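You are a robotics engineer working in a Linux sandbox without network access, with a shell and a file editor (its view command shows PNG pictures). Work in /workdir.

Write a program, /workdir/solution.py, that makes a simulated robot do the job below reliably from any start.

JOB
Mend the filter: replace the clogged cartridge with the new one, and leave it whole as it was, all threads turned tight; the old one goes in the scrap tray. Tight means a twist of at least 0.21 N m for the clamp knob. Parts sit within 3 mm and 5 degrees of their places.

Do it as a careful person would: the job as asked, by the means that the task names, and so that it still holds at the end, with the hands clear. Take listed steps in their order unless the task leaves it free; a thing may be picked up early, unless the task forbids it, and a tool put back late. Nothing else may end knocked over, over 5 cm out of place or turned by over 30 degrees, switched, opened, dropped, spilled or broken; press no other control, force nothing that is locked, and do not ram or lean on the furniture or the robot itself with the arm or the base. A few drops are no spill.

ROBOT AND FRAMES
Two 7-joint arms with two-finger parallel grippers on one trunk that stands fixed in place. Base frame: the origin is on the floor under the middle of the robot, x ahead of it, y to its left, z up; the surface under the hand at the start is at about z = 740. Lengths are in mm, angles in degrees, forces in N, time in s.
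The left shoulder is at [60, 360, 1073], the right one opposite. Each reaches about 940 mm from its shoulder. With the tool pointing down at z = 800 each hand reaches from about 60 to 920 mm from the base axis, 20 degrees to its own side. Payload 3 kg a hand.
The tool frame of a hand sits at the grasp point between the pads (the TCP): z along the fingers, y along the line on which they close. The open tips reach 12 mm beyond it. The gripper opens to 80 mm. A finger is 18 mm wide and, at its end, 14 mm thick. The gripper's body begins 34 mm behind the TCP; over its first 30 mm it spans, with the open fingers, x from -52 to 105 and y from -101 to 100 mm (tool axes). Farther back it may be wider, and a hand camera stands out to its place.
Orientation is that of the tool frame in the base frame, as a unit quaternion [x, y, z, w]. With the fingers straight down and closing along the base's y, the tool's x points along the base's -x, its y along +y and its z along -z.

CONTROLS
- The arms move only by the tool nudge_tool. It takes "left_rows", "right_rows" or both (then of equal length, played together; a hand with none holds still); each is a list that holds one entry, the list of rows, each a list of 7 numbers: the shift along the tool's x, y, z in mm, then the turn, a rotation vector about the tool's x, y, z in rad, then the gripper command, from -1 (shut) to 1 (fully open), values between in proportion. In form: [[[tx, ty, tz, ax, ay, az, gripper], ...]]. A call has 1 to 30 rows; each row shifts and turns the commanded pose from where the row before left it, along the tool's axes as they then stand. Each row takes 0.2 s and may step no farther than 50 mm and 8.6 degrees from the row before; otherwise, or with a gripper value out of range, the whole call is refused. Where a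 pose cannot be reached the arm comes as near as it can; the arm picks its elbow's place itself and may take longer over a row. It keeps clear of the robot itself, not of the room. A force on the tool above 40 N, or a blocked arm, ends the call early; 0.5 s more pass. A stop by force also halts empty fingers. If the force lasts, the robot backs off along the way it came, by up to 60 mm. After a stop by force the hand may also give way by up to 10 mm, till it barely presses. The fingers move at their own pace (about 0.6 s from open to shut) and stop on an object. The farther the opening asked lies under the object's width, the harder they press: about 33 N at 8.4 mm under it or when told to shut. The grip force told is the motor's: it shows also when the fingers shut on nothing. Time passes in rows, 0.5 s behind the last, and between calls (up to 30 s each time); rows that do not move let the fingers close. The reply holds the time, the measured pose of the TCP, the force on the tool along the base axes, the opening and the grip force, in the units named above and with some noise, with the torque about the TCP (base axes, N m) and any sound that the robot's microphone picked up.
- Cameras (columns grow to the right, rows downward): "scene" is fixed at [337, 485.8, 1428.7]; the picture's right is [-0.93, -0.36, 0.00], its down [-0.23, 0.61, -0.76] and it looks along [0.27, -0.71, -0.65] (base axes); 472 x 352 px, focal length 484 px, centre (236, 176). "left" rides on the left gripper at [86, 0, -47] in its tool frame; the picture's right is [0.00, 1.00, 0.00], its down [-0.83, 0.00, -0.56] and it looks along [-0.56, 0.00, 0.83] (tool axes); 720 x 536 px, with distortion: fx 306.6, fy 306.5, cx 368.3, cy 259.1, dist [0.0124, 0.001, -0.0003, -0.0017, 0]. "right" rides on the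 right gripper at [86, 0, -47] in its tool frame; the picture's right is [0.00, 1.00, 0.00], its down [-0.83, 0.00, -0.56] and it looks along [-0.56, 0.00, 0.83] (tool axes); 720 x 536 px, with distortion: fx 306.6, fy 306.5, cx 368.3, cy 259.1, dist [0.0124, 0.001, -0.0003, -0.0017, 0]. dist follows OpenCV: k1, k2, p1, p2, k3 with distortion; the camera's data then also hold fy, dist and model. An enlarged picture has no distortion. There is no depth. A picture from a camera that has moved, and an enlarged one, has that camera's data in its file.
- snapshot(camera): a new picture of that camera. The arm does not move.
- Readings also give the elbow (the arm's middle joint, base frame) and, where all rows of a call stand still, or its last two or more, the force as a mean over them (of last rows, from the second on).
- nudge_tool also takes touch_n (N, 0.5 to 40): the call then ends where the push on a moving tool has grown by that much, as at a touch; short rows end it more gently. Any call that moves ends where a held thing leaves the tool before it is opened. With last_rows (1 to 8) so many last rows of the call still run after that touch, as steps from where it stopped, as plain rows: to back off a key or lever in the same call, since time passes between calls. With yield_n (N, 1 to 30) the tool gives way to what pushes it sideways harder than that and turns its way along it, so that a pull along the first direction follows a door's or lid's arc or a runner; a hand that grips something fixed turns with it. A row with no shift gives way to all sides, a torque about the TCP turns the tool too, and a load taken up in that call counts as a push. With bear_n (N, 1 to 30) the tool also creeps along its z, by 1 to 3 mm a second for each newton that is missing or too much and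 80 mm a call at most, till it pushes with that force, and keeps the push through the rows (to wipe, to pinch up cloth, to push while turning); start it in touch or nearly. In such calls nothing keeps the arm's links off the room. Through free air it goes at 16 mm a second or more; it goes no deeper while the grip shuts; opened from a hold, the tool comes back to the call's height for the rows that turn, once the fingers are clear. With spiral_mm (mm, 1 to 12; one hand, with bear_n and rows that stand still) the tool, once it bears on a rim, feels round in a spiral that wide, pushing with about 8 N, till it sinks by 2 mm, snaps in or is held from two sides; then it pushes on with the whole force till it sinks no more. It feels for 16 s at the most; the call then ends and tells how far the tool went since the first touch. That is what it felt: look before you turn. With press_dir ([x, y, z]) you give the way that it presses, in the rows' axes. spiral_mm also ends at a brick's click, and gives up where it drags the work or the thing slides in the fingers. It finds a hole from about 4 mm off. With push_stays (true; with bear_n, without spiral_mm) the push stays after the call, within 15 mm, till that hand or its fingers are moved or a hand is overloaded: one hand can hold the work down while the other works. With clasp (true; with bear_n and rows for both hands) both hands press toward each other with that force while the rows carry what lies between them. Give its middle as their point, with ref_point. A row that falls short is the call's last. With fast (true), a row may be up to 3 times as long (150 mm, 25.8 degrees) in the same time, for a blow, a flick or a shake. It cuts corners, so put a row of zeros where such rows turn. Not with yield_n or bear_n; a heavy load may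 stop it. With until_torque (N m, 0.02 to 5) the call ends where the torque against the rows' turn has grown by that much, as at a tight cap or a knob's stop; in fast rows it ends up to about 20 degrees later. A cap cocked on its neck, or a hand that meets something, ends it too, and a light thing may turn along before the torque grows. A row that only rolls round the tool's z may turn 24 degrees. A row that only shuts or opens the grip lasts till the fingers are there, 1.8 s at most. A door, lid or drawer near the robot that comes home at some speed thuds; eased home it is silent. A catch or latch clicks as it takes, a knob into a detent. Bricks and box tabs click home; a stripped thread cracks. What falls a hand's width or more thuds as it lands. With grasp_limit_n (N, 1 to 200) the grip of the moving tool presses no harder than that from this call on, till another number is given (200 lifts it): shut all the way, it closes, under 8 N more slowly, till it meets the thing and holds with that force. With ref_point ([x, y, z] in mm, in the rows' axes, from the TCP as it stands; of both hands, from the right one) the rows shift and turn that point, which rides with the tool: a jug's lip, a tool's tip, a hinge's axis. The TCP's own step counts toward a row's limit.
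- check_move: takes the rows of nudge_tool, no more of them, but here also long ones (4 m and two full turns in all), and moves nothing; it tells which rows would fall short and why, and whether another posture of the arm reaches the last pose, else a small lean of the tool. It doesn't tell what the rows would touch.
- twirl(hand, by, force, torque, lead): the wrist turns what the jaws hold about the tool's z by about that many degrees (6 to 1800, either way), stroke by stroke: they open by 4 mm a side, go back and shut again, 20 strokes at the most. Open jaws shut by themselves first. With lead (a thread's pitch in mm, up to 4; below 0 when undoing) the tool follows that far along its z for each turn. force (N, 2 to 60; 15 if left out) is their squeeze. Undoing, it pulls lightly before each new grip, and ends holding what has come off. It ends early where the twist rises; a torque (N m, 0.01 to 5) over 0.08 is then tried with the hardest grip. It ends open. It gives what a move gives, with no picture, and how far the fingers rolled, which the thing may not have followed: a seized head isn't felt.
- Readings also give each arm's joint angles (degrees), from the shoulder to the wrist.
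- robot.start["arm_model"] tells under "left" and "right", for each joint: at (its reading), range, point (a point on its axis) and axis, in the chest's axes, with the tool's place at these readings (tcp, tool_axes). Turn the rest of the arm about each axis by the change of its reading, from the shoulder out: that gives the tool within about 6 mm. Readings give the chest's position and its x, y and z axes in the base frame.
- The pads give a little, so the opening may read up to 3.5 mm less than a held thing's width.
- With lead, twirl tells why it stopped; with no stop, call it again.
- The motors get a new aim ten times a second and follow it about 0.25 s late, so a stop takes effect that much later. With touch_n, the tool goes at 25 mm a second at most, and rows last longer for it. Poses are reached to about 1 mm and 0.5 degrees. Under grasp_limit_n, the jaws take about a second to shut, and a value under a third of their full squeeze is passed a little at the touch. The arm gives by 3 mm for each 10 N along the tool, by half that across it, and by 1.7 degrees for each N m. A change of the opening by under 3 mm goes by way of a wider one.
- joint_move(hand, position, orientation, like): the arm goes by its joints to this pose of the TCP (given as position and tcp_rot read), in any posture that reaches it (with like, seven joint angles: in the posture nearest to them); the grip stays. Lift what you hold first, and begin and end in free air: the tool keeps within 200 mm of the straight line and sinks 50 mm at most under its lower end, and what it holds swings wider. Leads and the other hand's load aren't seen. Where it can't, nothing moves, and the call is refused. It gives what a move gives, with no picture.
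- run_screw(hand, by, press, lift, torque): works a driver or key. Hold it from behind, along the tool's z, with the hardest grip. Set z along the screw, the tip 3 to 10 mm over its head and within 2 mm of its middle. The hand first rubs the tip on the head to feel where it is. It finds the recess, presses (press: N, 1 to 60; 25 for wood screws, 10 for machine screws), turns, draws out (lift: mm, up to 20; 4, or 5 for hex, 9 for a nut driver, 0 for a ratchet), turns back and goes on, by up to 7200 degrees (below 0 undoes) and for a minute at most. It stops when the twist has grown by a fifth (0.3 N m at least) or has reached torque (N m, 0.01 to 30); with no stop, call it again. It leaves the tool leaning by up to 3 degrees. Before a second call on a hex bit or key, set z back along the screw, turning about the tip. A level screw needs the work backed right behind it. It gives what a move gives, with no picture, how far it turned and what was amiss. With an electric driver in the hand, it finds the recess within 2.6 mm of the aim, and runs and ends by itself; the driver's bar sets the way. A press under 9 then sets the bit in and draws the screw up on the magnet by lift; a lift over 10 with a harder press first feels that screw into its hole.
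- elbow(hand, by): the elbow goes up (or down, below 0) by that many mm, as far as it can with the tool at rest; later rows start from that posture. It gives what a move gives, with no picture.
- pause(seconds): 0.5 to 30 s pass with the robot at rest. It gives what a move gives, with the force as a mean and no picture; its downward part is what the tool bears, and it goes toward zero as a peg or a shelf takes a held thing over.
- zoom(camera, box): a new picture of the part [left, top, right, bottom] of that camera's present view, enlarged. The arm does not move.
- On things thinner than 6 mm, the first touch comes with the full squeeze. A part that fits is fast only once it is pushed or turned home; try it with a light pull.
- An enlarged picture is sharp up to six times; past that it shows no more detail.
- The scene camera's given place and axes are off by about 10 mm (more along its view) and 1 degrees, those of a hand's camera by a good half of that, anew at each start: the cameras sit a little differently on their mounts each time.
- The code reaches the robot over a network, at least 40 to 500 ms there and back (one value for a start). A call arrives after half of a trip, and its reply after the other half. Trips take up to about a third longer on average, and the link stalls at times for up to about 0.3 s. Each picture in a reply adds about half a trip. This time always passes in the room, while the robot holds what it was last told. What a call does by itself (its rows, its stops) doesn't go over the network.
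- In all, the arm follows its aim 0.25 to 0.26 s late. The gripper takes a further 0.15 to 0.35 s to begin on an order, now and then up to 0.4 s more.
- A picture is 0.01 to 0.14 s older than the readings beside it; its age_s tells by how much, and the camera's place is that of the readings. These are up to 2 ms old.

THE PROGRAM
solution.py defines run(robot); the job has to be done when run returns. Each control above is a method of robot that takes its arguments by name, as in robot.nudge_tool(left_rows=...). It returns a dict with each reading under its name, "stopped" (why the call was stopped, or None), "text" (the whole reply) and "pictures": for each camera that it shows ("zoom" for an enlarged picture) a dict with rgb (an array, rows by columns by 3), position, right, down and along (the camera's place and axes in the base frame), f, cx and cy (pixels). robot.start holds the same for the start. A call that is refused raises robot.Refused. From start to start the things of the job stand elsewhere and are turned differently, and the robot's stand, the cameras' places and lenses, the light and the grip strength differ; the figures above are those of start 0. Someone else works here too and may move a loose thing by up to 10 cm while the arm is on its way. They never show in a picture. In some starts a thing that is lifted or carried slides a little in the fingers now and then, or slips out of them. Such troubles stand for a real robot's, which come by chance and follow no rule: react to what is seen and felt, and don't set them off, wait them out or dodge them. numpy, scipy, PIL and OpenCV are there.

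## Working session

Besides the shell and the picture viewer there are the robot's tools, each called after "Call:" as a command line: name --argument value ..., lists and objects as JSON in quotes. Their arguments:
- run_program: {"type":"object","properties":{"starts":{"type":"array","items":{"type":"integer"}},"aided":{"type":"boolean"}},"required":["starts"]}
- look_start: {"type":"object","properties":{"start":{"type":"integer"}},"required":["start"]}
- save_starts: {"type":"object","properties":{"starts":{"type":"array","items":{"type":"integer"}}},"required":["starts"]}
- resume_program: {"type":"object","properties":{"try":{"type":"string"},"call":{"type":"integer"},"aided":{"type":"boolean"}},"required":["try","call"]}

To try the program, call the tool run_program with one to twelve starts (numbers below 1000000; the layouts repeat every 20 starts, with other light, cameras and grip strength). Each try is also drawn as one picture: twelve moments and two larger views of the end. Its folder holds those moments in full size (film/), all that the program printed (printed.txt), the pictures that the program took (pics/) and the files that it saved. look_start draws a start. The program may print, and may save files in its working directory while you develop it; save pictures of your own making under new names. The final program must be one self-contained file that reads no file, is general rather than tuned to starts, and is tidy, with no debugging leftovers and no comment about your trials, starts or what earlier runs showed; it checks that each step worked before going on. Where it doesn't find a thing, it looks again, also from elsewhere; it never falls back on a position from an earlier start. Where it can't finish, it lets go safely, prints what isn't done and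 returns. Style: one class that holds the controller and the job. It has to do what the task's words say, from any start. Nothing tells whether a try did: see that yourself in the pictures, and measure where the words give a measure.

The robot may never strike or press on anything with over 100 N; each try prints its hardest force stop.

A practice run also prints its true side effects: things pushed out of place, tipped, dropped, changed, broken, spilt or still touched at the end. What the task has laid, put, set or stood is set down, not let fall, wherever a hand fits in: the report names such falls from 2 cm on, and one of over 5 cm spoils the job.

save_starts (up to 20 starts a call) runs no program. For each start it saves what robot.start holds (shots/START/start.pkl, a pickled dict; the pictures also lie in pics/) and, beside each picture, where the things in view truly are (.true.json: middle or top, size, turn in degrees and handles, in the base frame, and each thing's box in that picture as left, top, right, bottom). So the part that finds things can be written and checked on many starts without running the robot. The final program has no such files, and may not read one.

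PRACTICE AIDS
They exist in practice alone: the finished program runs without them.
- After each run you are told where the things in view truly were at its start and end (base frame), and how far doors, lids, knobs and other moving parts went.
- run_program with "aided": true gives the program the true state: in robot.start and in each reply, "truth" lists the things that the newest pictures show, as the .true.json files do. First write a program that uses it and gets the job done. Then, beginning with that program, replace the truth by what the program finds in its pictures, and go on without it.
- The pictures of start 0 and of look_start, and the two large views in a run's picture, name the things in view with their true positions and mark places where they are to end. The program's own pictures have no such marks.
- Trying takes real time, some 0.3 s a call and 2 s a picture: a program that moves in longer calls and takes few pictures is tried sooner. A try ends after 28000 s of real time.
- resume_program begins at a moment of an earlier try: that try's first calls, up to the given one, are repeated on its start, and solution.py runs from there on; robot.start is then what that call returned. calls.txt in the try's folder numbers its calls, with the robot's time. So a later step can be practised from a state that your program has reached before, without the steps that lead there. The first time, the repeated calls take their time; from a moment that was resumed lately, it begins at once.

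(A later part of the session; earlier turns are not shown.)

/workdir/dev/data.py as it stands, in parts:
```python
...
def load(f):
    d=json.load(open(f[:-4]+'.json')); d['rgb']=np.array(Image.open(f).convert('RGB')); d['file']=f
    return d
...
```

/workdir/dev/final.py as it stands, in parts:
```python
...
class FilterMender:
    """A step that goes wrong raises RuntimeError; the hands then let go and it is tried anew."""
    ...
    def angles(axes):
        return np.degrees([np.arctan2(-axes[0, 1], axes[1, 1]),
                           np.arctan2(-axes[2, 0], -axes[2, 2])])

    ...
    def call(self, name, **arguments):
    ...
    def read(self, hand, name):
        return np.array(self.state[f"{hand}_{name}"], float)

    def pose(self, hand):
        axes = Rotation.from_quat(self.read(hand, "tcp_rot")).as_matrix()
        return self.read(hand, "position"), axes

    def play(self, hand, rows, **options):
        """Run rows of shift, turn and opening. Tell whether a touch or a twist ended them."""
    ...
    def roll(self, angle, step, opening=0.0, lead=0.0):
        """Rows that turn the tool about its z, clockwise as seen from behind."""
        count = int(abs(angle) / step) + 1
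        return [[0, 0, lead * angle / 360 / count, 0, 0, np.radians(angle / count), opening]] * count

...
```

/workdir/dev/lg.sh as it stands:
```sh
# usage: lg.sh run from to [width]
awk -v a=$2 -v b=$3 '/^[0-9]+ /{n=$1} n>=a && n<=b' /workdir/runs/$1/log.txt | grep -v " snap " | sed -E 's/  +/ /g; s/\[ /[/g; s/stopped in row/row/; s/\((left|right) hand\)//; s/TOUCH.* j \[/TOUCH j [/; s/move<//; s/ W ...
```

```bash
cd /workdir; python3 - <<'E'
import pickle,glob
for f in sorted(glob.glob('runs/026_start303/s0*.pkl'))[10:36]:
    d=pickle.load(open(f,'rb'))
    t={x['name']:x for x in d['truth']}
    k=t.get('clamp knob'); b=t.get('filter base')
    print(f[-8:-4],d['who'][:30],{a:c for a,c in (k or {}).items() if a not in('name','box','size')}, b and (b['centre'],b.get('yaw',b.get('turn'))))
E
cat runs/026_start303/printed.txt | tail -20; grep -n -E "MISHAP|STEP" runs/023_start208/log.txt | head -8; sh dev/lg.sh 023_start208 84 135 125 | grep -v -E "settle|match|feel<hold|go_high|free_base" | sed -E 's/ j \[.*//' | cut -c1-120
```

```text
0028 look<sight<hold_base {'centre': [609.0, 15.0, 897.0], 'yaw': -82.0, 'tilt': 0, 'foot_top_z': [883.0, 911.0]} ([609.0, 15.0, 817.0], -82.0)
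0036 look<sight<reach_knob {'centre': [608.0, 15.0, 897.0], 'yaw': -82.0, 'tilt': 0, 'foot_top_z': [883.0, 911.0]} ([608.0, 15.0, 817.0], -82.0)
0038 look<sight<reach_knob {'centre': [608.0, 15.0, 897.0], 'yaw': -82.0, 'tilt': 0, 'foot_top_z': [883.0, 911.0]} ([608.0, 15.0, 817.0], -82.0)
0071 look<on_rod<on_rod {'centre': [607.0, 15.0, 903.0], 'yaw': 42.0, 'tilt': 0, 'foot_top_z': [889.0, 917.0]} ([607.0, 15.0, 817.0], -82.0)
0079 look<sight<approach {'centre': [607.0, 15.0, 903.0], 'yaw': 42.0, 'tilt': 0, 'foot_top_z': [889.0, 917.0]} ([607.0, 15.0, 817.0], -82.0)
0082 look<take<remove {'centre': [607.0, 15.0, 903.0], 'yaw': 42.0, 'tilt': 0, 'foot_top_z': [889.0, 917.0]} ([607.0, 15.0, 817.0], -82.0)
0097 look<sight<hold_base {'centre': [608.0, 13.0, 903.0], 'yaw': 41.0, 'tilt': 0, 'foot_top_z': [889.0, 917.0]} ([608.0, 13.0, 817.0], -80.0)
0105 look<sight<reach_knob {'centre': [608.0, 13.0, 903.0], 'yaw': 41.0, 'tilt': 0, 'foot_top_z': [889.0, 917.0]} ([608.0, 13.0, 817.0], -80.0)
0107 look<sight<reach_knob {'centre': [608.0, 13.0, 903.0], 'yaw': 41.0, 'tilt': 0, 'foot_top_z': [889.0, 917.0]} ([608.0, 13.0, 817.0], -80.0)
0213 look<sight<hold_base {'centre': [611.0, 15.0, 903.0], 'yaw': -107.0, 'tilt': 0, 'foot_top_z': [889.0, 917.0]} ([611.0, 15.0, 817.0], 127.0)
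0219 look<sight<reach_knob {'centre': [610.0, 15.0, 903.0], 'yaw': -108.0, 'tilt': 0, 'foot_top_z': [889.0, 917.0]} ([610.0, 15.0, 817.0], 126.0)
0221 look<sight<reach_knob {'centre': [610.0, 15.0, 903.0], 'yaw': -108.0, 'tilt': 0, 'foot_top_z': [889.0, 917.0]} ([610.0, 15.0, 817.0], 126.0)
0294 look<on_rod<on_rod {'centre': [611.0, 15.0, 903.0], 'yaw': 23.0, 'tilt': 0, 'foot_top_z': [889.0, 917.0]} ([611.0, 16.0, 818.0], 151.0)
0302 look<sight<approach {'centre': [612.0, 16.0, 903.0], 'yaw': 23.0, 'tilt': 0, 'foot_top_z': [889.0, 917.0]} ([612.0, 16.0, 817.0], 151.0)
0305 look<take<remove {'centre': [612.0, 16.0, 903.0], 'yaw': 23.0, 'tilt': 0, 'foot_top_z': [889.0, 917.0]} ([612.0, 16.0, 817.0], 151.0)
0318 look<sight<hold_base {'centre': [612.0, 16.0, 903.0], 'yaw': 23.0, 'tilt': 0, 'foot_top_z': [889.0, 917.0]} ([612.0, 16.0, 817.0], 151.0)
0325 look<sight<reach_knob {'centre': [612.0, 15.0, 903.0], 'yaw': 22.0, 'tilt': 0, 'foot_top_z': [889.0, 917.0]} ([612.0, 15.0, 817.0], 151.0)
0327 look<sight<reach_knob {'centre': [612.0, 15.0, 903.0], 'yaw': 22.0, 'tilt': 0, 'foot_top_z': [889.0, 917.0]} ([612.0, 15.0, 817.0], 151.0)
0394 look<on_rod<on_rod {'centre': [611.0, 15.0, 903.0], 'yaw': -67.0, 'tilt': 0, 'foot_top_z': [889.0, 917.0]} ([612.0, 16.0, 817.0], 177.0)
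0402 look<sight<approach {'centre': [612.0, 15.0, 903.0], 'yaw': -67.0, 'tilt': 0, 'foot_top_z': [889.0, 917.0]} ([612.0, 16.0, 817.0], 177.0)
0405 look<take<remove {'centre': [612.0, 15.0, 903.0], 'yaw': -67.0, 'tilt': 0, 'foot_top_z': [889.0, 917.0]} ([612.0, 16.0, 817.0], 177.0)
0412 look<take<remove {'centre': [612.0, 15.0, 938.0], 'yaw': -67.0, 'tilt': 0, 'foot_top_z': [924.0, 952.0]} ([612.0, 16.0, 817.0], 177.0)
0417 look<put<remove {'centre': [560.0, 124.0, 754.0], 'yaw': -117.0, 'tilt': 1, 'foot_top_z': [740.0, 768.0]} ([612.0, 16.0, 817.0], 177.0)
0420 look<sight<put {'centre': [560.0, 124.0, 754.0], 'yaw': -117.0, 'tilt': 0, 'foot_top_z': [740.0, 768.0]} ([612.0, 16.0, 817.0], 177.0)
0422 look<sight<approach {'centre': [560.0, 124.0, 754.0], 'yaw': -117.0, 'tilt': 0, 'foot_top_z': [740.0, 768.0]} ([612.0, 16.0, 817.0], 177.0)
0425 look<take<remove {'centre': [560.0, 124.0, 754.0], 'yaw': -117.0, 'tilt': 0, 'foot_top_z': [740.0, 768.0]} ([612.0, 16.0, 817.0], 177.0)
mishap: remove knob 87 the knob is stuck
mishap: remove knob 199 the knob doesn't come off its thread
mishap: remove knob 308 the knob is stuck
mishap: remove plate 450 drop plate
mishap: mount new 497 drop new
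mishap: mount new 521 drop new
mishap: mount new 603 the left hand can't reach
The filter is mended.
1:STEP survey
27:STEP remove knob
113:MISHAP the knob is stuck
120:STEP remove knob
200:STEP remove hood
228:STEP remove plate
255:STEP scrap
289:STEP mount new
84 t219 take<remove l [615. 286.1 938.7] [-8. 1.] F [0.1 0. 0.5] Tz 0.05 w 51.1
85 t221 feel<take l [616.6 287.1 915.3] [-7. 1.] F [0.2 0.1 -0.2] Tz 0.01 w 51.1
90 t228 jaws<grip<take l [615.7 286.5 912.4] [-7. 1.] F [0.1 1.1 0.6] Tz 0.02 w 31.7
91 t230 caught<take l [615.2 286. 912.4] [-7. 1.] F [0.6 0.8 -0.8] Tz 0.0 w 31.7 row 4 : TOUCH
92 t231 caught<take l [614.4 285.2 912.7] [-7. 1.] F [1.6 1.4 0.5] Tz -0.02 w 31.7
MISHAP the knob is stuck
RECOVER set() ['old', 'plate', 'hood', 'knob']
93 t234 let_go<recover<recover l [614.2 285.1 912.7] [-7. 1.] F [1.5 0.8 0.7] Tz -0.04 w 31.7
94 t235 jaws<let_go<recover l [613.8 285. 911.2] [-7. 1.] F [0.2 -0.1 0.8] Tz -0.02 w 47.7
95 t237 let_go<recover l [614.7 285.1 937.5] [-8. 1.] F [0.1 0. 0.3] Tz -0.02 w 47.7
STEP remove knob
98 check ['right_rows'] right hand would fall short: row 14 (row 14: joint 2 at its end (1 is at the shoulder); short by
99 check ['right_rows'] every row is in reach
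 plan ('right', np.float64(99.33574431917275), False)
100 t247 hold_base<unscrew r [626.9 230.5 1063.8] [-81. -82.] F [0.7 0.7 -0.3] Tz 0.02 w 79.7
 locate base True [613.9 285.9 740. ]
108 t270 jaws<grip<hold_base r [614.9 277.7 793. ] [-81. -82.] F [-0.1 0. 0.1] Tz 0.04 w 64.9
109 t272 travel<travel l [614.4 286.9 935.8] [7. -0.] F [0.5 -0.2 -0.4] Tz 0.01 w 39.8
110 t274 reach_knob<unscrew l [614.6 286.8 936. ] [7. -0.] F [-0.2 -0.1 -0. ] Tz -0.01 w 39.8
 locate base True [614.4 285.6 740. ]
112 t281 reach_knob<unscrew l [614.6 286. 936.7] [-173. 0.] F [-0. -0. 0.1] Tz -0.04 w 39.8
 locate base True [613.2 285.5 740. ]
114 t284 feel<reach_knob l [614.6 286.4 911.6] [-173. 0.] F [0.3 0.2 0.2] Tz 0.02 w 39.8
120 t293 jaws<grip<reach_knob l [613.3 286.1 912.6] [-173. 0.] F [-0.5 1.1 0.3] Tz 0.01 w 31.8
121 t296 unscrew<remove l [613.9 285.3 913.4] [66. 0.] F [-0.5 0.9 3.1] Tz -0.61 w 31.8
122 t297 caught<unscrew l [613.6 285.6 913.4] [66. 0.] F [1.6 0.2 -0.4] Tz -0.22 w 31.8 row 3 : TOUCH
123 t299 caught<unscrew l [613. 285.6 913.5] [67. 0.] F [2.1 -0.6 -2.3] Tz -0.19 w 31.8
124 t303 regrip<unscrew<remove l [613.3 284.9 915.1] [-173. -0.] F [0.1 -3.2 0.1] Tz 0.0 w 31.9
125 t306 unscrew<remove l [612.8 285.6 915.9] [68. 0.] F [-1.8 -3.8 1.4] Tz -0.01 w 31.9
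126 t308 caught<unscrew l [612.8 285.3 918.2] [67. 0.] F [-0.3 -2.9 -1.2] Tz -0.02 w 31.9
127 t310 caught<unscrew l [613. 285.5 915.6] [67. 0.] F [-1.5 -3.9 1.1] Tz -0.02 w 31.9
128 t312 jaws<leave_knob<unscrew l [612.9 285.4 915.6] [67. 0.] F [-0.3 -0.7 0. ] Tz 0.01 w 40.0
129 t314 leave_knob<unscrew l [613.7 286.6 946.5] [67. 0.] F [0.1 0.1 0.5] Tz 0.02 w 40.0
 locate base True [613.3 283.5 740. ]
 on_rod knob True [613.3 283.6 889. ]
```

```bash
cd /workdir; cp dev/final.py dev/final_v5.py; cat > dev/exp_lock.py <<'E'

def run(robot):
    np.set_printoptions(precision=2,suppress=True)
    s=FilterMender(robot); h=s.hand='right'; s.opening={'left':0,'right':0}
    def show(t):
        r=s.call('snapshot',camera=h); T={x['name']:x for x in r.get('truth',[])}
        k=T.get('clamp knob',{}); b=T.get('filter base',{})
        print(t,s.pose(h)[0],s.angles(s.pose(h)[1]).round(),'F',s.read(h,'wrist_force'),'T',s.read(h,'torque'),'knob',k.get('yaw'),k.get('foot_top_z'),k.get('tilt'),'base',b.get('yaw'))
    def do(t,rows,**o):
        s.play(h,rows,**o); r=s.state
        print('  ',t,s.pose(h)[0],'F',s.read(h,'wrist_force'),'Tz',s.read(h,'torque')[2],[l for l in r['text'].split('\n') if 'heard' in l])
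    show('start')
    for i in range(4): do('back',s.roll(-10,5))
    show('after back 40')
    for i in range(6): do('fwd',s.roll(15,5))
    show('after fwd 90')
    for i in range(8): do('back',s.roll(-15,5))
    show('after back 120')
    p=s.aim[h][0]
    for i in range(6): do('pull',[[0,0,-0.8,0,0,0,0],[0]*7])
    show('pulled')
    for i in range(6): do('back',s.roll(-15,5))
    show('after back 90 pulled')
E
cat dev/final.py dev/exp_lock.py > solution.py; sed -n 113,117p runs/026_start303/calls.txt
```

```text
113 285.1 s nudge_tool
114 286.4 s nudge_tool
115 287.8 s nudge_tool
116 290.9 s nudge_tool
117 292.5 s nudge_tool
```

Call:
resume_program --try "026_start303" --call 115 --aided true

```text
start 303: the program ran to its end; ended at 333 s after 36 calls; force stops 0; side effects: mf base is still touched; mf knob is still touched; picture: runs/027_start303/film.png
truly, at the start (base frame, mm): filter base middle [609.0, 15.0, 817.0], turned -82.0 degrees; new cartridge middle [654.0, 275.0, 770.0], turned 87.0 degrees; filter hood middle [609.0, 15.0, 839.0], turned -82.0 degrees; clamp knob middle [609.0, 15.0, 897.0], turned -82.0 degrees; scrap top [515.0, -155.0, 744.0], turned -90.0 degrees; yellow thermometer middle [580.0, -400.0, 861.0], turned -90.0 degrees; bulb condenser middle [666.0, -400.0, 850.0], turned -90.0 degrees; dropping funnel middle [502.0, -400.0, 846.0], turned -90.0 degrees; scrap tray middle [515.0, -155.0, 754.0], turned -90.0 degrees; glassware holder middle [580.0, -400.0, 782.0], turned -90.0 degrees
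truly, at the end (base frame, mm): filter base middle [609.0, 11.0, 817.0], turned -74.0 degrees; new cartridge middle [654.0, 275.0, 770.0], turned 87.0 degrees; filter hood middle [609.0, 11.0, 839.0], turned -74.0 degrees; clamp knob middle [609.0, 15.0, 909.0], turned 174.0 degrees; scrap top [515.0, -155.0, 744.0], turned -90.0 degrees; leaflet middle [806.0, 92.0, 873.0], turned -93.0 degrees; scrap tray middle [515.0, -155.0, 754.0], turned -90.0 degrees; yellow thermometer middle [580.0, -400.0, 861.0], turned -90.0 degrees; bulb condenser middle [666.0, -400.0, 850.0], turned -90.0 degrees; glassware holder middle [580.0, -400.0, 782.0], turned -90.0 degrees; dropping funnel middle [502.0, -400.0, 846.0], turned -90.0 degrees
start [607.9  13.4 912.4] [-41.   0.] F [-0.3  0.3  0.4] T [-0.01  0.    0.  ] knob 41.0 [889.0, 917.0] 0 base -80.0
   back [608.7  13.  912.4] F [-1.1  1.4  0.7] Tz -0.5 []
   back [609.5  13.  912.7] F [-1.1 -2.   0.5] Tz -0.69 []
   back [609.5  13.5 912.9] F [-1.2 -2.6  0.6] Tz -0.57 []
   back [608.8  13.1 912.8] F [-0.4 -1.7 -0.5] Tz -0.58 []
after back 40 [608.8  13.1 912.8] [-2.  0.] F [-0.4 -1.7 -0.5] T [-0.02  0.   -0.58] knob 53.0 [889.0, 917.0] 0 base -73.0
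   fwd [608.3  13.1 912.7] F [-1.6 -1.7  0. ] Tz -0.02 []
   fwd [608.7  13.2 912.6] F [-3.2 -1.5  0.8] Tz 0.0 []
   fwd [609.6  13.8 912.6] F [-3.7 -2.4  2. ] Tz 0.02 []
   fwd [609.1  13.4 912.4] F [-1.1 -1.4  0.2] Tz 0.02 []
   fwd [609.7  13.3 912.4] F [-1.1 -0.3  0.3] Tz -0.03 []
   fwd [609.2  13.8 912.4] F [-1.  -2.   0.5] Tz 0.03 []
after fwd 90 [609.2  13.8 912.4] [-91.   0.] F [-1.  -2.   0.5] T [-0.01  0.05  0.03] knob -36.0 [889.0, 917.0] 0 base -74.0
   back [609.1  13.1 912.4] F [-1.4 -2.7 -0.3] Tz -0.02 []
   back [608.5  12.8 912.5] F [-1.  -0.5  0.6] Tz 0.0 []
   back [609.   13.4 912.6] F [-2.5 -3.1  1.1] Tz -0.01 []
   back [608.8  13.4 912.7] F [-2.3 -4.1  0.1] Tz -0.04 []
   back [609.1  13.  912.8] F [-3.  -2.7  1.3] Tz 0.01 []
   back [608.9  13.1 912.8] F [-2.9 -4.3  0.3] Tz 0.01 []
   back [609.   12.9 913.1] F [-2.6 -2.6  0.1] Tz -0.02 []
   back [609.2  12.7 913.1] F [-2.6 -2.6  0.6] Tz -0.03 []
after back 120 [609.2  12.7 913.1] [30. -0.] F [-2.6 -2.6  0.6] T [-0.04  0.02 -0.03] knob 84.0 [889.0, 918.0] 1 base -74.0
   pull [609.2  12.6 913.1] F [-2.4 -3.3  0.7] Tz 0.0 []
   pull [609.2  12.5 913.5] F [-2.7 -2.8 -1.3] Tz 0.01 []
   pull [608.9  12.3 914.9] F [-2.2 -2.4 -1.4] Tz 0.0 []
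   pull [608.9  12.3 915. ] F [-0.9 -2.8 -0.8] Tz -0.02 []
   pull [609.2  12.3 916.7] F [-1.5 -1.4 -0.5] Tz -0.01 []
   pull [609.2  12.4 916.9] F [-1.5 -2.4 -0.9] Tz -0.02 []
pulled [609.2  12.4 916.9] [30. -1.] F [-1.5 -2.4 -0.9] T [-0.04  0.05 -0.02] knob 84.0 [893.0, 922.0] 1 base -74.0
   back [609.1  13.7 918.4] F [-1.2  0.4 -0.2] Tz 0.0 []
   back [609.6  14.2 918.3] F [0.3 0.1 3.5] Tz 0.0 []
   back [609.6  14.5 918.3] F [-1.7 -0.4  3.3] Tz 0.0 []
   back [609.4  14.2 918.3] F [0.5 0.3 3.2] Tz -0.03 []
   back [609.3  14.5 918.3] F [-0.7  0.7  3.6] Tz -0.04 []
   back [609.3  14.1 918.3] F [-0.4  0.8  1.9] Tz 0.0 []
after back 90 pulled [609.3  14.1 918.3] [119.  -0.] F [-0.4  0.8  1.9] T [ 0.   -0.04  0.  ] knob 174.0 [895.0, 923.0] 1 base -74.0
```

```bash
cd /workdir; grep -n -E "STEP|MISHAP|INJECT|RECOVER|plan|fallen" runs/026_start312/log.txt | head -30; sh dev/lg.sh 026_start312 84 135 150 | sed -E 's/ j \[.*//' | grep -v -E "go_high"; grep -n -E "STEP|MISHAP|INJECT|RECOVER|plan|fallen| grip " runs/026_start309/log.txt | cut -c1-170
```

```text
1:STEP survey
27:STEP remove knob
30:   plan ('left', np.float64(-86.13901332868272), True)
47:INJECT new remove [ 649.2 -130.4  992.3]
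49:MISHAP drop new
50:RECOVER {'new'} ['old', 'plate', 'hood', 'knob']
71:   fallen new 5 True [ 651.  -118.4  760.8] axis [0.05, -1.0, 0.01] TRUE [651.0, -118.0, 761.0] 90 50
72:STEP remove knob
75:   plan ('left', np.float64(-86.13901332868272), False)
158:INJECT knob remove [518.8 114.7 951. ]
160:MISHAP drop knob
161:RECOVER {'knob'} ['old', 'plate', 'hood']
177:   fallen knob 5 False [518.7 114.6 939.3] axis [0.0, -0.0, 1.0] TRUE [527.0, 95.0, 897.0] 0 135
178:   fallen knob 2 False [518.7 114.6 939.3] axis [0.0, -0.0, 1.0] TRUE [527.0, 95.0, 897.0] 0 135
179:   fallen knob 2 False [518.7 114.6 939.3] axis [0.0, -0.0, 1.0] TRUE [527.0, 95.0, 897.0] 0 135
181:   fallen knob 2 True [526.9  82.3 901.3] axis [0.02, 0.06, 1.0] TRUE [527.0, 95.0, 897.0] 0 135
182:STEP remove knob
187:MISHAP the knob isn't where it was
188:RECOVER {'knob'} ['old', 'plate', 'hood']
210:   fallen knob 5 False [536.4  72.8 902.8] axis [0.0, 0.0, 1.0] TRUE [527.0, 95.0, 897.0] 0 154
211:   fallen knob 2 False [536.4  72.8 902.8] axis [0.0, 0.0, 1.0] TRUE [527.0, 95.0, 897.0] 0 154
212:   fallen knob 2 False [536.4  72.8 902.8] axis [0.0, 0.0, 1.0] TRUE [527.0, 95.0, 897.0] 0 154
213:   fallen knob 2 False [536.4  72.8 902.8] axis [0.0, 0.0, 1.0] TRUE [527.0, 95.0, 897.0] 0 154
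225:   fallen knob 5 False [536.4  72.8 902.8] axis [0.0, 0.0, 1.0] TRUE [527.0, 95.0, 897.0] 0 165
226:   fallen knob 2 False [536.4  72.8 902.8] axis [0.0, 0.0, 1.0] TRUE [527.0, 95.0, 897.0] 0 165
227:   fallen knob 2 False [536.4  72.8 902.8] axis [0.0, 0.0, 1.0] TRUE [527.0, 95.0, 897.0] 0 165
228:   fallen knob 2 False [536.4  72.8 902.8] axis [0.0, 0.0, 1.0] TRUE [527.0, 95.0, 897.0] 0 165
229:MISHAP in recover the knob is nowhere to be seen
230:RECOVER {'knob'} ['old', 'plate', 'hood']
250:   fallen knob 5 False [536.8  73.3 902.8] axis [0.0, 0.0, 1.0] TRUE [527.0, 95.0, 897.0] 0 180
84 t213 regrip<unscrew<remove r [536.3 73. 910.7] [-33. -0.] F [-0.5 -1.7 -0.1] Tz -0.05 w 31.6
85 t216 unscrew<remove r [536.1 73.1 911.3] [-153. -0.] F [-0.5 -1. 0.1] Tz 0.01 w 31.6
86 t221 regrip<unscrew<remove r [536.6 73. 911.6] [-33. -0.] F [0.9 -0.9 0.1] Tz 0.0 w 31.5
87 t224 unscrew<remove r [535.8 73. 912.2] [-153. -0.] F [-0.6 -0.8 -0.9] Tz 0.04 w 31.5
88 t228 regrip<unscrew<remove r [537. 72.8 912.6] [-33. -0.] F [0.5 -0.5 0.4] Tz -0.02 w 31.5
89 t231 unscrew<remove r [535.8 72.7 913.4] [-153. 0.] F [-1.5 -1.9 -1.8] Tz 0.05 w 31.5
90 t233 caught<unscrew r [535.8 72.9 913.5] [-153. 0.] F [-1.7 -1.7 -1.4] Tz 0.02 w 31.5 row 4 : TOUCH
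91 t234 caught<unscrew r [536.4 73.2 913.5] [-153. 0.] F [-3.6 -1.5 0.3] Tz 0.02 w 31.5
92 t239 regrip<unscrew<remove r [537.1 73.2 913.4] [-33. -0.] F [-1.7 -1.7 0.8] Tz 0.01 w 31.7
93 t242 unscrew<remove r [537.3 73.4 914.2] [-152. 0.] F [-3.3 -2.5 -0.1] Tz 0.01 w 31.4
94 t246 regrip<unscrew<remove r [537.2 73.6 914.5] [-33. -0.] F [-1.3 -2.5 0.1] Tz -0.05 w 31.4
95 t249 unscrew<remove r [536.5 73. 914.7] [-153. 0.] F [-1.6 0.4 1. ] Tz 0.03 w 31.4
96 t252 caught<unscrew r [536.5 73.7 917.7] [-153. 0.] F [-1.1 -1.1 -0.1] Tz 0.01 w 31.4
97 t253 caught<unscrew r [536.4 73.9 914.8] [-153. 0.] F [-1.2 -1.8 -0.2] Tz -0.02 w 31.4
98 t255 jaws<leave_knob<unscrew r [536.5 73.9 914.8] [-153. 0.] F [-0.6 -0.9 -0.2] Tz 0.01 w 39.8
99 t257 leave_knob<unscrew r [536.9 73.9 945.1] [-153. 0.] F [-0.4 -0.2 -0.1] Tz 0.04 w 39.8
 match base old plate hood 0.74 0.95 OK [536.2 73.4 740. ]
 locate base True [536.2 73.4 740. ] ERR [0.2 0.4 0. ] tilt 0
 match knob 0.88 1.0 OK [536.1 73.5 888.7]
 on_rod knob True [536.1 73.5 889. ] ERR [-0.9 -0.5 0. ] tilt 0
103 t268 jaws<free_base<leave_knob l [536. 79.3 794.6] [94. -82.] F [0.1 0.2 -0.3] Tz -0.01 w 80.0
104 t270 free_base<leave_knob l [532.3 130.5 864.3] [94. -82.] F [-0.5 0.2 -0.1] Tz 0.01 w 80.0
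105 t273 free_base<leave_knob l [535.3 131.2 1064.1] [94. -82.] F [-0.1 -0.1 0.3] Tz 0.0 w 80.0
107 t282 travel<travel r [537.4 73.2 938.5] [-2. -0.] F [0.3 0.9 -0.3] Tz -0.03 w 50.9
 match base old plate hood knob 0.82 0.96 OK [536.4 72.8 740. ]
 locate knob True [536.4 73. 889. ] ERR [-0.6 -1. 0. ] tilt 0
109 t284 take<remove r [537.3 73.1 938.4] [-3. -0.] F [0. 0.1 -0.1] Tz 0.01 w 50.9
110 t286 feel<take r [536.8 73.3 914.3] [-2. -0.] F [0.1 -0.3 0.2] Tz 0.06 w 50.9
 match knob 0.65 0.91 OK [536.6 73.1 889. ]
112 t289 jaws<grip<take r [536.8 73.3 914.3] [-3. -0.] F [-0.3 0.2 0.1] Tz -0.02 w 31.9
113 t291 caught<take r [536.9 73.8 917.4] [-2. -0.] F [-0.5 -0.5 -0.5] Tz -0.02 w 31.9
114 t293 caught<take r [536.5 73.9 914.1] [-3. -0.] F [0.1 -0. 0.5] Tz -0.02 w 31.9
115 t296 take<remove r [536.7 73.7 925.3] [-2. -0.] F [-0.2 0.3 -0.2] Tz 0.01 w 31.9
116 t297 take<remove r [536.7 74.2 949.7] [-2. -0.] F [-0.1 0. -0. ] Tz 0.05 w 31.9
 match knob 0.56 0.97 OK [537.2 73.8 924.5]
 load knob [-0.5 -0.4 25.2] ERR [0.2 -0.2 -0.5] tilt 0
118 t300 travel<travel r [536.8 74.2 950.8] [-2. -0.] F [-0.1 -0.1 -0.4] Tz -0.02 w 31.9
119 t302 travel<travel r [518.8 114.7 951. ] [56. -0.] F [-0.2 -0.1 0.2] Tz 0.0 w 43.7
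INJECT knob remove [518.8 114.7 951. ]
120 t304 jaws<travel r [518.1 114.4 950.8] [56. 0.] F [-0.2 -0.1 0.2] Tz 0.02 w 0.2
MISHAP drop knob
RECOVER {'knob'} ['old', 'plate', 'hood']
121 t306 let_go<recover<recover r [518.1 114.4 950.7] [56. 0.] F [-0.2 0. 0. ] Tz -0.03 w 0.2
122 t307 jaws<release<let_go r [518.2 114.4 950.7] [56. 0.] F [0. 0. -0.2] Tz -0.01 w 16.0
123 t309 release<let_go r [518.1 114.5 950.8] [56. 0.] F [-0.2 0.3 -0. ] Tz 0.01 w 16.0
 fallen knob 5 False [518.7 114.6 939.3] axis [0.0, -0.0, 1.0] TRUE [527.0, 95.0, 897.0] 0 135
 fallen knob 2 False [518.7 114.6 939.3] axis [0.0, -0.0, 1.0] TRUE [527.0, 95.0, 897.0] 0 135
 fallen knob 2 False [518.7 114.6 939.3] axis [0.0, -0.0, 1.0] TRUE [527.0, 95.0, 897.0] 0 135
 match knob strict 0.72 0.81 OK [526.6 81.5 887.6]
 fallen knob 2 True [526.9 82.3 901.3] axis [0.02, 0.06, 1.0] TRUE [527.0, 95.0, 897.0] 0 135
STEP remove knob
1:STEP survey
27:STEP remove knob
30:   plan ('left', np.float64(-74.00004554409594), False)
117:INJECT knob remove [581.8 -28.7 951.1]
119:MISHAP drop knob
120:RECOVER {'knob'} ['old', 'plate', 'hood']
138:   fallen knob 5 True [623.6  23.1 754.7] axis [0.97, 0.25, -0.0] TRUE [623.0, 23.0, 756.0] 90 110
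139:STEP remove knob
140:STEP remove hood
168:STEP remove plate
184:INJECT plate remove [570.5 -98.9 943. ]
186:MISHAP drop plate
187:RECOVER {'plate'} ['old']
206:   fallen plate 5 True [567.4 -95.6 738.6] axis [0.17, -0.01, -0.99] TRUE [563.0, -95.0, 756.0] 14 155
207:STEP remove plate
208:STEP scrap
245:STEP mount new
283:STEP mount plate
284:   grip 10.3 right [565.9 -95.5 758.  161.3 -50. ] 43 59
285:   grip 10.1 left [565.9 -95.5 758.  161.3 -50. ] 43 59
296:MISHAP the right hand was stopped: stopped in row 4 (right hand): the held thing left the tool; the commanded pose is now the measured one
297:RECOVER {'plate'} ['new']
314:   fallen plate 5 True [ 522.9 -151.6  750.6] axis [-0.01, -0.01, -1.0] TRUE [522.0, -151.0, 751.0] 180 222
315:STEP mount plate
316:   grip 11.3 right [ 523.  -151.6  759.6  129.9  -50. ] 43 52
317:   grip 11.0 left [ 523.  -151.6  759.6  129.9  -50. ] 43 52
350:   fallen plate 5 True [513.6 -76.8 752.5] axis [0.84, -0.02, -0.54] TRUE [513.0, -77.0, 754.0] 124 249
351:   grip 5.4 right [506.  -76.5 758.   -1.6   0. ] 43 59
352:   grip 5.4 right [506.  -76.5 758.   -1.6   0. ] 43 52
381:   fallen plate 5 True [471.2 -63.8 752.8] axis [0.49, 0.68, -0.55] TRUE [471.0, -63.0, 754.0] 124 272
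382:   grip 12.9 right [466.8 -69.9 758.   54.6 -50. ] 43 59
383:   grip 12.9 right [466.8 -69.9 758.   54.6 -50. ] 43 52
390:MISHAP the right hand can't reach
391:RECOVER set() ['new']
394:MISHAP in recover the right hand can't reach
395:RECOVER set() ['new']
399:STEP mount plate
400:   grip 12.8 left [467.4 -69.8 758.   55.  -50. ] 43 59
401:   grip 12.8 left [467.4 -69.8 758.   55.  -50. ] 43 52
432:   fallen plate 5 True [501.2 -69.4 751. ] axis [0.0, 0.0, 1.0] TRUE [501.0, -69.0, 751.0] 0 308
457:INJECT plate mount [623.5 -95.9 944.2]
459:MISHAP drop plate
460:RECOVER {'plate'} ['new']
473:STEP mount plate
474:STEP mount hood
518:STEP mount knob
519:   grip 3.0 left [624.8  24.3 758.  134.4   0. ] 36 52
520:   grip 3.0 left [624.8  24.3 758.  314.4   0. ] 36 52
551:   fallen knob 5 True [547.8   7.8 754.8] axis [-0.99, -0.16, -0.01] TRUE [548.0, 8.0, 756.0] 90 384
552:   grip 12.0 left [ 540.6    6.6  758.  -171.   -50. ] 32 48
553:   grip 12.0 left [ 540.6    6.6  758.  -171.   -50. ] 32 42
584:   fallen knob 5 True [557.2   5.3 753.8] axis [0.0, 0.0, 1.0] TRUE [556.0, 5.0, 754.0] 0 411
603:MISHAP the left hand can't reach
604:RECOVER {'knob'} ['new', 'plate', 'hood']
625:   fallen knob 5 True [560.6   2.7 753.8] axis [0.0, 0.0, 1.0] TRUE [560.0, 3.0, 754.0] 0 443
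626:STEP mount knob
643:MISHAP the left hand can't reach
644:RECOVER {'knob'} ['new', 'plate', 'hood']
666:   fallen knob 5 True [560.4   4.4 753.8] axis [0.0, 0.0, 1.0] TRUE [560.0, 4.0, 754.0] 0 473
667:STEP mount knob
684:MISHAP the left hand can't reach
685:RECOVER {'knob'} ['new', 'plate', 'hood']
706:   fallen knob 5 True [561.2   4.6 753.8] axis [0.0, 0.0, 1.0] TRUE [560.0, 5.0, 754.0] 0 503
707:STEP mount knob
725:MISHAP the left hand can't reach
726:RECOVER {'knob'} ['new', 'plate', 'hood']
748:   fallen knob 5 True [560.8   4.1 753.8] axis [0.0, 0.0, 1.0] TRUE [560.0, 4.0, 754.0] 0 534
749:STEP mount knob
767:MISHAP the left hand can't reach
768:RECOVER {'knob'} ['new', 'plate', 'hood']
789:   fallen knob 5 True [560.5   4.3 753.8] axis [0.0, 0.0, 1.0] TRUE [560.0, 5.0, 754.0] 0 565
790:STEP mount knob
808:MISHAP the left hand can't reach
809:RECOVER {'knob'} ['new', 'plate', 'hood']
832:   fallen knob 5 True [562.1   5.4 753.8] axis [0.0, 0.0, 1.0] TRUE [561.0, 5.0, 754.0] 0 596
833:STEP mount knob
851:MISHAP the left hand can't reach
852:RECOVER {'knob'} ['new', 'plate', 'hood']
873:   fallen knob 5 True [560.7   4.2 753.8] axis [0.0, 0.0, 1.0] TRUE [560.0, 4.0, 754.0] 0 627
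874:STEP mount knob
884:MISHAP the knob isn't between the fingers
885:RECOVER set() ['new', 'plate', 'hood']
890:STEP mount knob
913:MISHAP the left hand can't reach
914:RECOVER {'knob'} ['new', 'plate', 'hood']
935:   fallen knob 5 True [560.7   4.3 753.8] axis [0.0, 0.0, 1.0] TRUE [560.0, 4.0, 754.0] 0 670
936:STEP mount knob
954:MISHAP the left hand can't reach
```

```bash
cd /workdir; sh dev/lg.sh 026_start309 425 470 420 | grep -v -E "^ match|go_high<look" | cut -c1-400; sh dev/lg.sh 026_start309 274 281 420 | grep -v -E "^ match|go_high<look"| cut -c1-400;  sh dev/lg.sh 026_start303 598 606 420 | grep -v -E "^ match|go_high<look"| cut -c1-400
```

```text
425 t998 let_go<recover<recover l [597.8 -58.5 950.2] [-53. -0.] F [-0. 0. -0.4] Tz -0.01 w 31.8 j [164 -76 -92 89 -76 88 19]
426 t1000 travel<travel l [559.8 4.1 948.7] [-50. -0.] F [-0.1 0.6 0.1] Tz 0.02 w 31.8 j [150 -75 -89 106 -75 87 25]
427 t1006 lower<set_down l [560. 3.4 801.7] [-50. -0.] F [0.3 0.4 -0.5] Tz 0.0 w 31.8 j [152 -83 -102 106 -86 76 27]
428 t1009 lower<set_down l [559.3 3.4 772.8] [-50. -0.] F [0.1 0. -0.1] Tz -0.02 w 31.8 j [153 -85 -105 105 -88 74 27]
429 t1011 lower<set_down l [559.3 3. 763.9] [-50. -0.] F [0. 0.4 0.4] Tz 0.0 w 31.8 row 9 : TOUCH j [154 -85 -106 105 -89 74 27]
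430 t1012 jaws<release<set_down l [559.3 3. 763.8] [-50. -0.] F [0.1 0.1 -0.1] Tz 0.01 w 47.8 j [154 -85 -106 105 -89 74 27]
431 t1016 release<set_down l [559. 4.3 936.4] [-50. -0.] F [-0.3 -0.3 -0. ] Tz 0.0 w 47.8 j [150 -75 -90 106 -76 86 25]
432 t1018 go_high<rest l [560.1 4.4 1059.5] [-50. -0.] F [-0.1 -0.1 0.5] Tz -0.01 w 47.8 j [151 -69 -81 100 -67 95 23]
433 t1022 go_high<rest l [418.7 401.3 1147.1] [0. 0.] F [-0.3 0.8 0.4] Tz -0.03 w 47.8 j [83 -83 -49 135 -54 112 48]
 fallen knob 5 True [560.6 2.7 753.8] axis [0.0, 0.0, 1.0] TRUE [560.0, 3.0, 754.0] 0 443
STEP mount knob
444 t1051 travel<travel l [559.7 3.8 936.1] [-50. 0.] F [-0.1 -0.5 -0.1] Tz 0.0 w 50.7 j [150 -73 -92 107 -74 84 25]
 locate knob True [559. 3. 740.] ERR [-1. 0. 0.] tilt 0
446 t1052 take<fetch l [558.6 4.5 936. ] [-50. 0.] F [0.1 -0.5 -0.1] Tz -0.04 w 50.7 j [150 -73 -91 107 -74 84 25]
447 t1059 feel<take l [559.2 3.9 789.5] [-50. 0.] F [1.1 -0.1 -0.7] Tz -0.01 w 50.7 j [153 -82 -105 106 -86 74 27]
448 t1061 feel<take l [559.2 3.4 764. ] [-50. 0.] F [-0. -0. -0.3] Tz 0.0 w 50.7 j [154 -83 -107 105 -88 72 27]
450 t1063 jaws<grip<take l [559.2 3.5 764. ] [-50. 0.] F [0. -0.1 0. ] Tz -0.01 w 31.6 j [154 -83 -107 105 -88 72 27]
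451 t1066 take<fetch l [559. 3.5 776.6] [-50. 0.] F [0.1 0. -0.3] Tz -0.04 w 31.6 j [153 -82 -106 106 -87 72 27]
452 t1070 take<fetch l [558.8 5. 949.4] [-50. 0.] F [-0.1 -0.1 -0.3] Tz -0.01 w 31.6 j [150 -72 -90 107 -73 84 25]
 load knob [-0.5 -0.6 24.1] ERR [-0.2 0.2 0.3] tilt 0
454 t1072 travel<travel l [601.2 -58.8 949.1] [-5. 0.] F [0.6 -0.6 0.5] Tz -0.01 w 31.6 left hand out of reach, approached as far as the arm can: row 7 (row 7: joint 1 at its end (1 is at the shoulder); short by 8.0 mm j [164 -79 -89 89 -79 91 68]
MISHAP the left hand can't reach
RECOVER {'knob'} ['new', 'plate', 'hood']
455 t1074 let_go<recover<recover l [601.1 -58.4 949.3] [-5. 0.] F [0.1 0.1 -0. ] Tz 0.0 w 31.6 j [164 -79 -89 89 -79 91 68]
456 t1077 travel<travel l [559.7 5.6 949.9] [-50. -0.] F [-0.4 -0.1 -0.3] Tz -0.01 w 31.6 j [150 -80 -86 106 -79 92 26]
457 t1083 lower<set_down l [559.2 4.6 802.3] [-50. 0.] F [0.8 0.1 -0.4] Tz 0.02 w 31.6 j [151 -86 -100 106 -88 78 27]
458 t1086 lower<set_down l [559. 5. 773.5] [-50. 0.] F [-0.2 -0.1 -0.3] Tz 0.01 w 31.6 j [153 -84 -105 106 -88 74 27]
459 t1087 lower<set_down l [559.2 5. 768.4] [-50. 0.] F [0.2 0.2 0.3] Tz 0.01 w 31.6 row 6 : TOUCH j [153 -84 -106 105 -88 73 27]
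460 t1089 jaws<release<set_down l [559.2 5. 768.4] [-50. 0.] F [-0.2 -0.1 0.2] Tz -0.01 w 47.6 j [153 -84 -106 105 -88 73 27]
461 t1093 release<set_down l [559. 4.9 936.2] [-50. -0.] F [-0.1 0.2 0. ] Tz 0.01 w 47.6 j [150 -74 -91 107 -75 85 26]
462 t1095 go_high<rest l [559.5 4.7 1058.9] [-50. -0.] F [-0.2 -0. 0.2] Tz 0.0 w 47.6 j [151 -68 -81 100 -67 94 23]
463 t1098 go_high<rest l [421.8 399.2 1150.2] [-0. 0.] F [-0.3 0.5 0.7] Tz -0.04 w 47.6 j [83 -82 -49 134 -54 112 48]
 locate plate True [466.4 -71.2 758.8] ERR [-4.6 -8.2 34.8] tilt 124
275 t636 travel<travel r [466.9 -70.4 952.1] [55. 0.] F [-0.4 -0.3 0.1] Tz -0.03 w 59.5 j [130 -47 -90 132 -55 63 19]
276 t638 travel<travel r [467.8 -71.7 952.7] [54. -46.] F [0.5 -0.5 -1. ] Tz -0.03 w 59.5 right hand out of reach, approached as far as the arm can: row 7 (row 7: joint 1 at its end (1 is at the shoulder); short by 2.0 m j [164 -73 -94 92 -54 128 26]
MISHAP the right hand can't reach
RECOVER set() ['new']
277 t640 let_go<recover<recover r [467.5 -71.5 952.6] [54. -46.] F [-0. -0. 0.3] Tz 0.02 w 59.5 j [164 -73 -94 92 -54 128 26]
278 t641 go_high<rest r [466.5 -73.2 1011.5] [54. -46.] F [-0.3 0.7 0.7] Tz 0.0 w 59.5 right hand out of reach, approached as far as the arm can: row 2 (row 2: joint 1 at its end (1 is at the shoulder); short by 12.0 j [164 -71 -89 89 -52 134 27]
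MISHAP in recover the right hand can't reach
RECOVER set() ['new']
279 t643 let_go<recover<recover r [466.9 -73.1 1011.5] [54. -46.] F [-0.1 0.1 0.1] Tz 0.02 w 59.5 j [164 -71 -89 89 -52 134 27]
280 t644 go_high<rest r [467.7 -75.3 1036.2] [54. -46.] F [-0.4 -0.5 0. ] Tz -0.01 w 59.5 right hand out of reach, approached as far as the arm can: row 2 (row 2: joint 1 at its end (1 is at the shoulder); short by 25.0 j [164 -69 -88 88 -50 136 27]
281 t650 rest<recover<recover r [420.2 -399.9 1149.9] [-0. 0.] F [0.6 0.2 0.2] Tz 0.0 w 59.5 j [-8 -36 1 141 1 75 -7]
STEP mount plate
 grip 12.8 left [467.4 -69.8 758. 55. -50. ] 43 59
 grip 12.8 left [467.4 -69.8 758. 55. -50. ] 43 52
598 t1462 jaws<grip<rescue l [608.7 249.6 763.1] [-89. 30.] F [0. 0.2 -0. ] Tz -0.03 w 40.8 j [-9 36 16 121 46 29 -127]
599 t1466 travel<travel l [607.7 249.6 996.1] [-89. 30.] F [-0.3 -0.1 0.2] Tz 0.01 w 40.8 j [-10 7 14 124 36 52 -108]
600 t1468 travel<travel l [608.1 250. 996. ] [-89. 0.] F [0.4 0.1 -0.2] Tz -0.02 w 40.8 j [-2 7 13 122 -2 51 -76]
601 t1472 travel<travel l [635.2 168.8 995.7] [162. -0.] F [0.1 -0.2 -0.4] Tz 0.0 w 40.8 j [-5 16 25 111 -8 55 -174]
602 t1475 travel<travel l [634.4 168.7 996. ] [162. -50.] F [-0.3 0.6 0. ] Tz 0.02 w 40.8 j [49 14 -37 140 -23 -24 -155]
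603 t1479 lower<set_down l [636.3 167.6 920.2] [162. -49.] F [0.1 0.5 -0.1] Tz 0.0 w 40.8 left hand out of reach, approached as far as the arm can: row 16 (row 16: joint 6 at its end (1 is at the shoulder); short by 4.0 j [20 23 -2 140 0 -32 -179]
MISHAP the left hand can't reach
RECOVER {'new'} []
604 t1481 let_go<recover<recover l [636.3 167.8 919.8] [162. -49.] F [0. 0.1 -0.1] Tz -0.01 w 40.8 j [20 23 -2 140 0 -32 -179]
605 t1484 travel<travel l [635.9 168.5 994.7] [162. -49.] F [-0.2 0.1 -0.2] Tz -0.02 w 40.8 j [21 12 -3 141 -1 -22 -179]
606 t1486 travel<travel l [635.5 168.3 993.8] [162. -0.] F [-0.1 -0. -0.5] Tz -0.01 w 40.8 j [22 14 -4 112 1 54 -180]
```

```bash
cd /workdir; grep -n -E "STEP|MISHAP|INJECT|RECOVER|plan|fallen.*True|strict" runs/026_start312/log.txt | sed -n 18,60p | cut -c1-150; cat dev/off8.py; ls runs/026_start312/*.pkl | tr '\n' ' ' | sed 's/runs.026_start312.//g' | cut -c1-1200
```

```text
160:MISHAP drop knob
161:RECOVER {'knob'} ['old', 'plate', 'hood']
180:    match knob strict 0.72 0.81 OK [526.6  81.5 887.6]
181:   fallen knob 2 True [526.9  82.3 901.3] axis [0.02, 0.06, 1.0] TRUE [527.0, 95.0, 897.0] 0 135
182:STEP remove knob
187:MISHAP the knob isn't where it was
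188:RECOVER {'knob'} ['old', 'plate', 'hood']
229:MISHAP in recover the knob is nowhere to be seen
230:RECOVER {'knob'} ['old', 'plate', 'hood']
252:    match knob strict 0.63 1.0 OK [548.4  82.2 756. ]
253:   fallen knob 2 True [560.8  76.2 756.1] axis [0.9, -0.43, 0.01] TRUE [527.0, 95.0, 897.0] 0 180
254:STEP remove knob
261:MISHAP the knob isn't where it was
262:RECOVER {'knob'} ['old', 'plate', 'hood']
303:MISHAP in recover the knob is nowhere to be seen
304:RECOVER {'knob'} ['old', 'plate', 'hood']
326:    match knob strict 0.73 0.95 OK [555.3  41.8 748.4]
327:   fallen knob 2 True [550.1  53.  754.4] axis [-0.38, 0.82, 0.43] TRUE [527.0, 95.0, 897.0] 0 226
328:STEP remove knob
329:STEP remove hood
336:MISHAP something is in the right hand's way
337:RECOVER set() ['old', 'plate', 'hood']
342:STEP remove hood
349:MISHAP something is in the right hand's way
350:RECOVER set() ['old', 'plate', 'hood']
355:STEP remove hood
362:MISHAP something is in the right hand's way
363:RECOVER set() ['old', 'plate', 'hood']
368:STEP remove hood
375:MISHAP something is in the right hand's way
376:RECOVER set() ['old', 'plate', 'hood']
381:STEP remove hood
388:MISHAP something is in the right hand's way
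389:RECOVER set() ['old', 'plate', 'hood']
394:STEP remove hood
401:MISHAP something is in the right hand's way
402:RECOVER set() ['old', 'plate', 'hood']
407:STEP remove hood
414:MISHAP something is in the right hand's way
415:RECOVER set() ['old', 'plate', 'hood']
420:STEP remove hood
427:MISHAP something is in the right hand's way
428:RECOVER set() ['old', 'plate', 'hood']
import sys,pickle,glob,time
from final import *
import final
np.set_printoptions(precision=1,suppress=True,linewidth=170)
class Fake:
    Refused=KeyError
    start=pickle.load(open('/workdir/shots/0/start.pkl','rb'))
def state(run,n=None):
    m=FilterMender(Fake()); d=f'/workdir/runs/{run}/'
    m.__dict__.update(pickle.load(open(d+'survey.pkl','rb')))
    if n:
        f=max(x for x in glob.glob(d+'s[0-9]*.pkl') if int(x[-8:-4])<=n)
        m.__dict__.update(pickle.load(open(f,'rb'))['me'])
    m.failed=[]
    return m
def px(p): return tuple(int(v) for v in((700-p[1])*0.4,(1000-p[0])*0.4))
def mapimg(m):
    im=np.zeros(m.room.shape+(3,),np.uint8); im[m.room>0]=(90,90,90); im[m.bench>0]=(200,150,100)
    im=cv2.resize(im[::-1,::-1],None,fx=2,fy=2,interpolation=cv2.INTER_NEAREST)
    for n in m.things: cv2.circle(im,px(m.things[n][0]),int(PARTS[n]['solids'][0][0]*.4),(255,255,255),-1)
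    cv2.polylines(im,[np.array([px(m.tray[0]+m.tray[1]@[a*60,b*60,0]) for a,b in((1,1),(1,-1),(-1,-1),(-1,1))])],True,(0,0,255),2)
    return im
if __name__=='__main__':
    ims=[]
    for run,n,pts in(('022_start123',288,[(756,-371,55),(688,-230,10)]),('022_start133',190,[(588,-484,50),(807,-459,10)]),('022_start126',335,[(608,11,50),(785,-99,10)]),('022_start139',300,[])):
        m=state(run,n); im=mapimg(m)
        for p in pts: cv2.circle(im,px(p),int(p[2]*.4),(0,255,0),1); print(run,p,m.on_map(m.room,np.array(p,float)))
        ims.append(im)
    cv2.imwrite('m.png',np.vstack([np.hstack(ims[:2]),np.hstack(ims[2:])]))
s0003.pkl s0005.pkl s0007.pkl s0009.pkl s0011.pkl s0014.pkl s0016.pkl s0018.pkl s0020.pkl s0022.pkl s0026.pkl s0029.pkl s0033.pkl s0042.pkl s0044.pkl s0046.pkl s0048.pkl s0050.pkl s0056.pkl s0062.pkl s0064.pkl s0100.pkl s0108.pkl s0111.pkl s0117.pkl s0127.pkl s0129.pkl s0131.pkl s0133.pkl s0135.pkl s0137.pkl s0143.pkl s0146.pkl s0148.pkl s0150.pkl s0152.pkl s0154.pkl s0157.pkl s0159.pkl s0161.pkl s0163.pkl s0165.pkl s0169.pkl s0172.pkl s0174.pkl s0176.pkl s0178.pkl s0180.pkl s0182.pkl s0188.pkl s0191.pkl s0193.pkl s0195.pkl s0197.pkl s0199.pkl s0202.pkl s0204.pkl s0206.pkl s0208.pkl s0210.pkl s0215.pkl s0218.pkl s0220.pkl s0222.pkl s0224.pkl s0226.pkl s0228.pkl s0236.pkl s0244.pkl s0252.pkl s0260.pkl s0268.pkl s0276.pkl s0284.pkl s0292.pkl s0300.pkl survey.pkl 
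```

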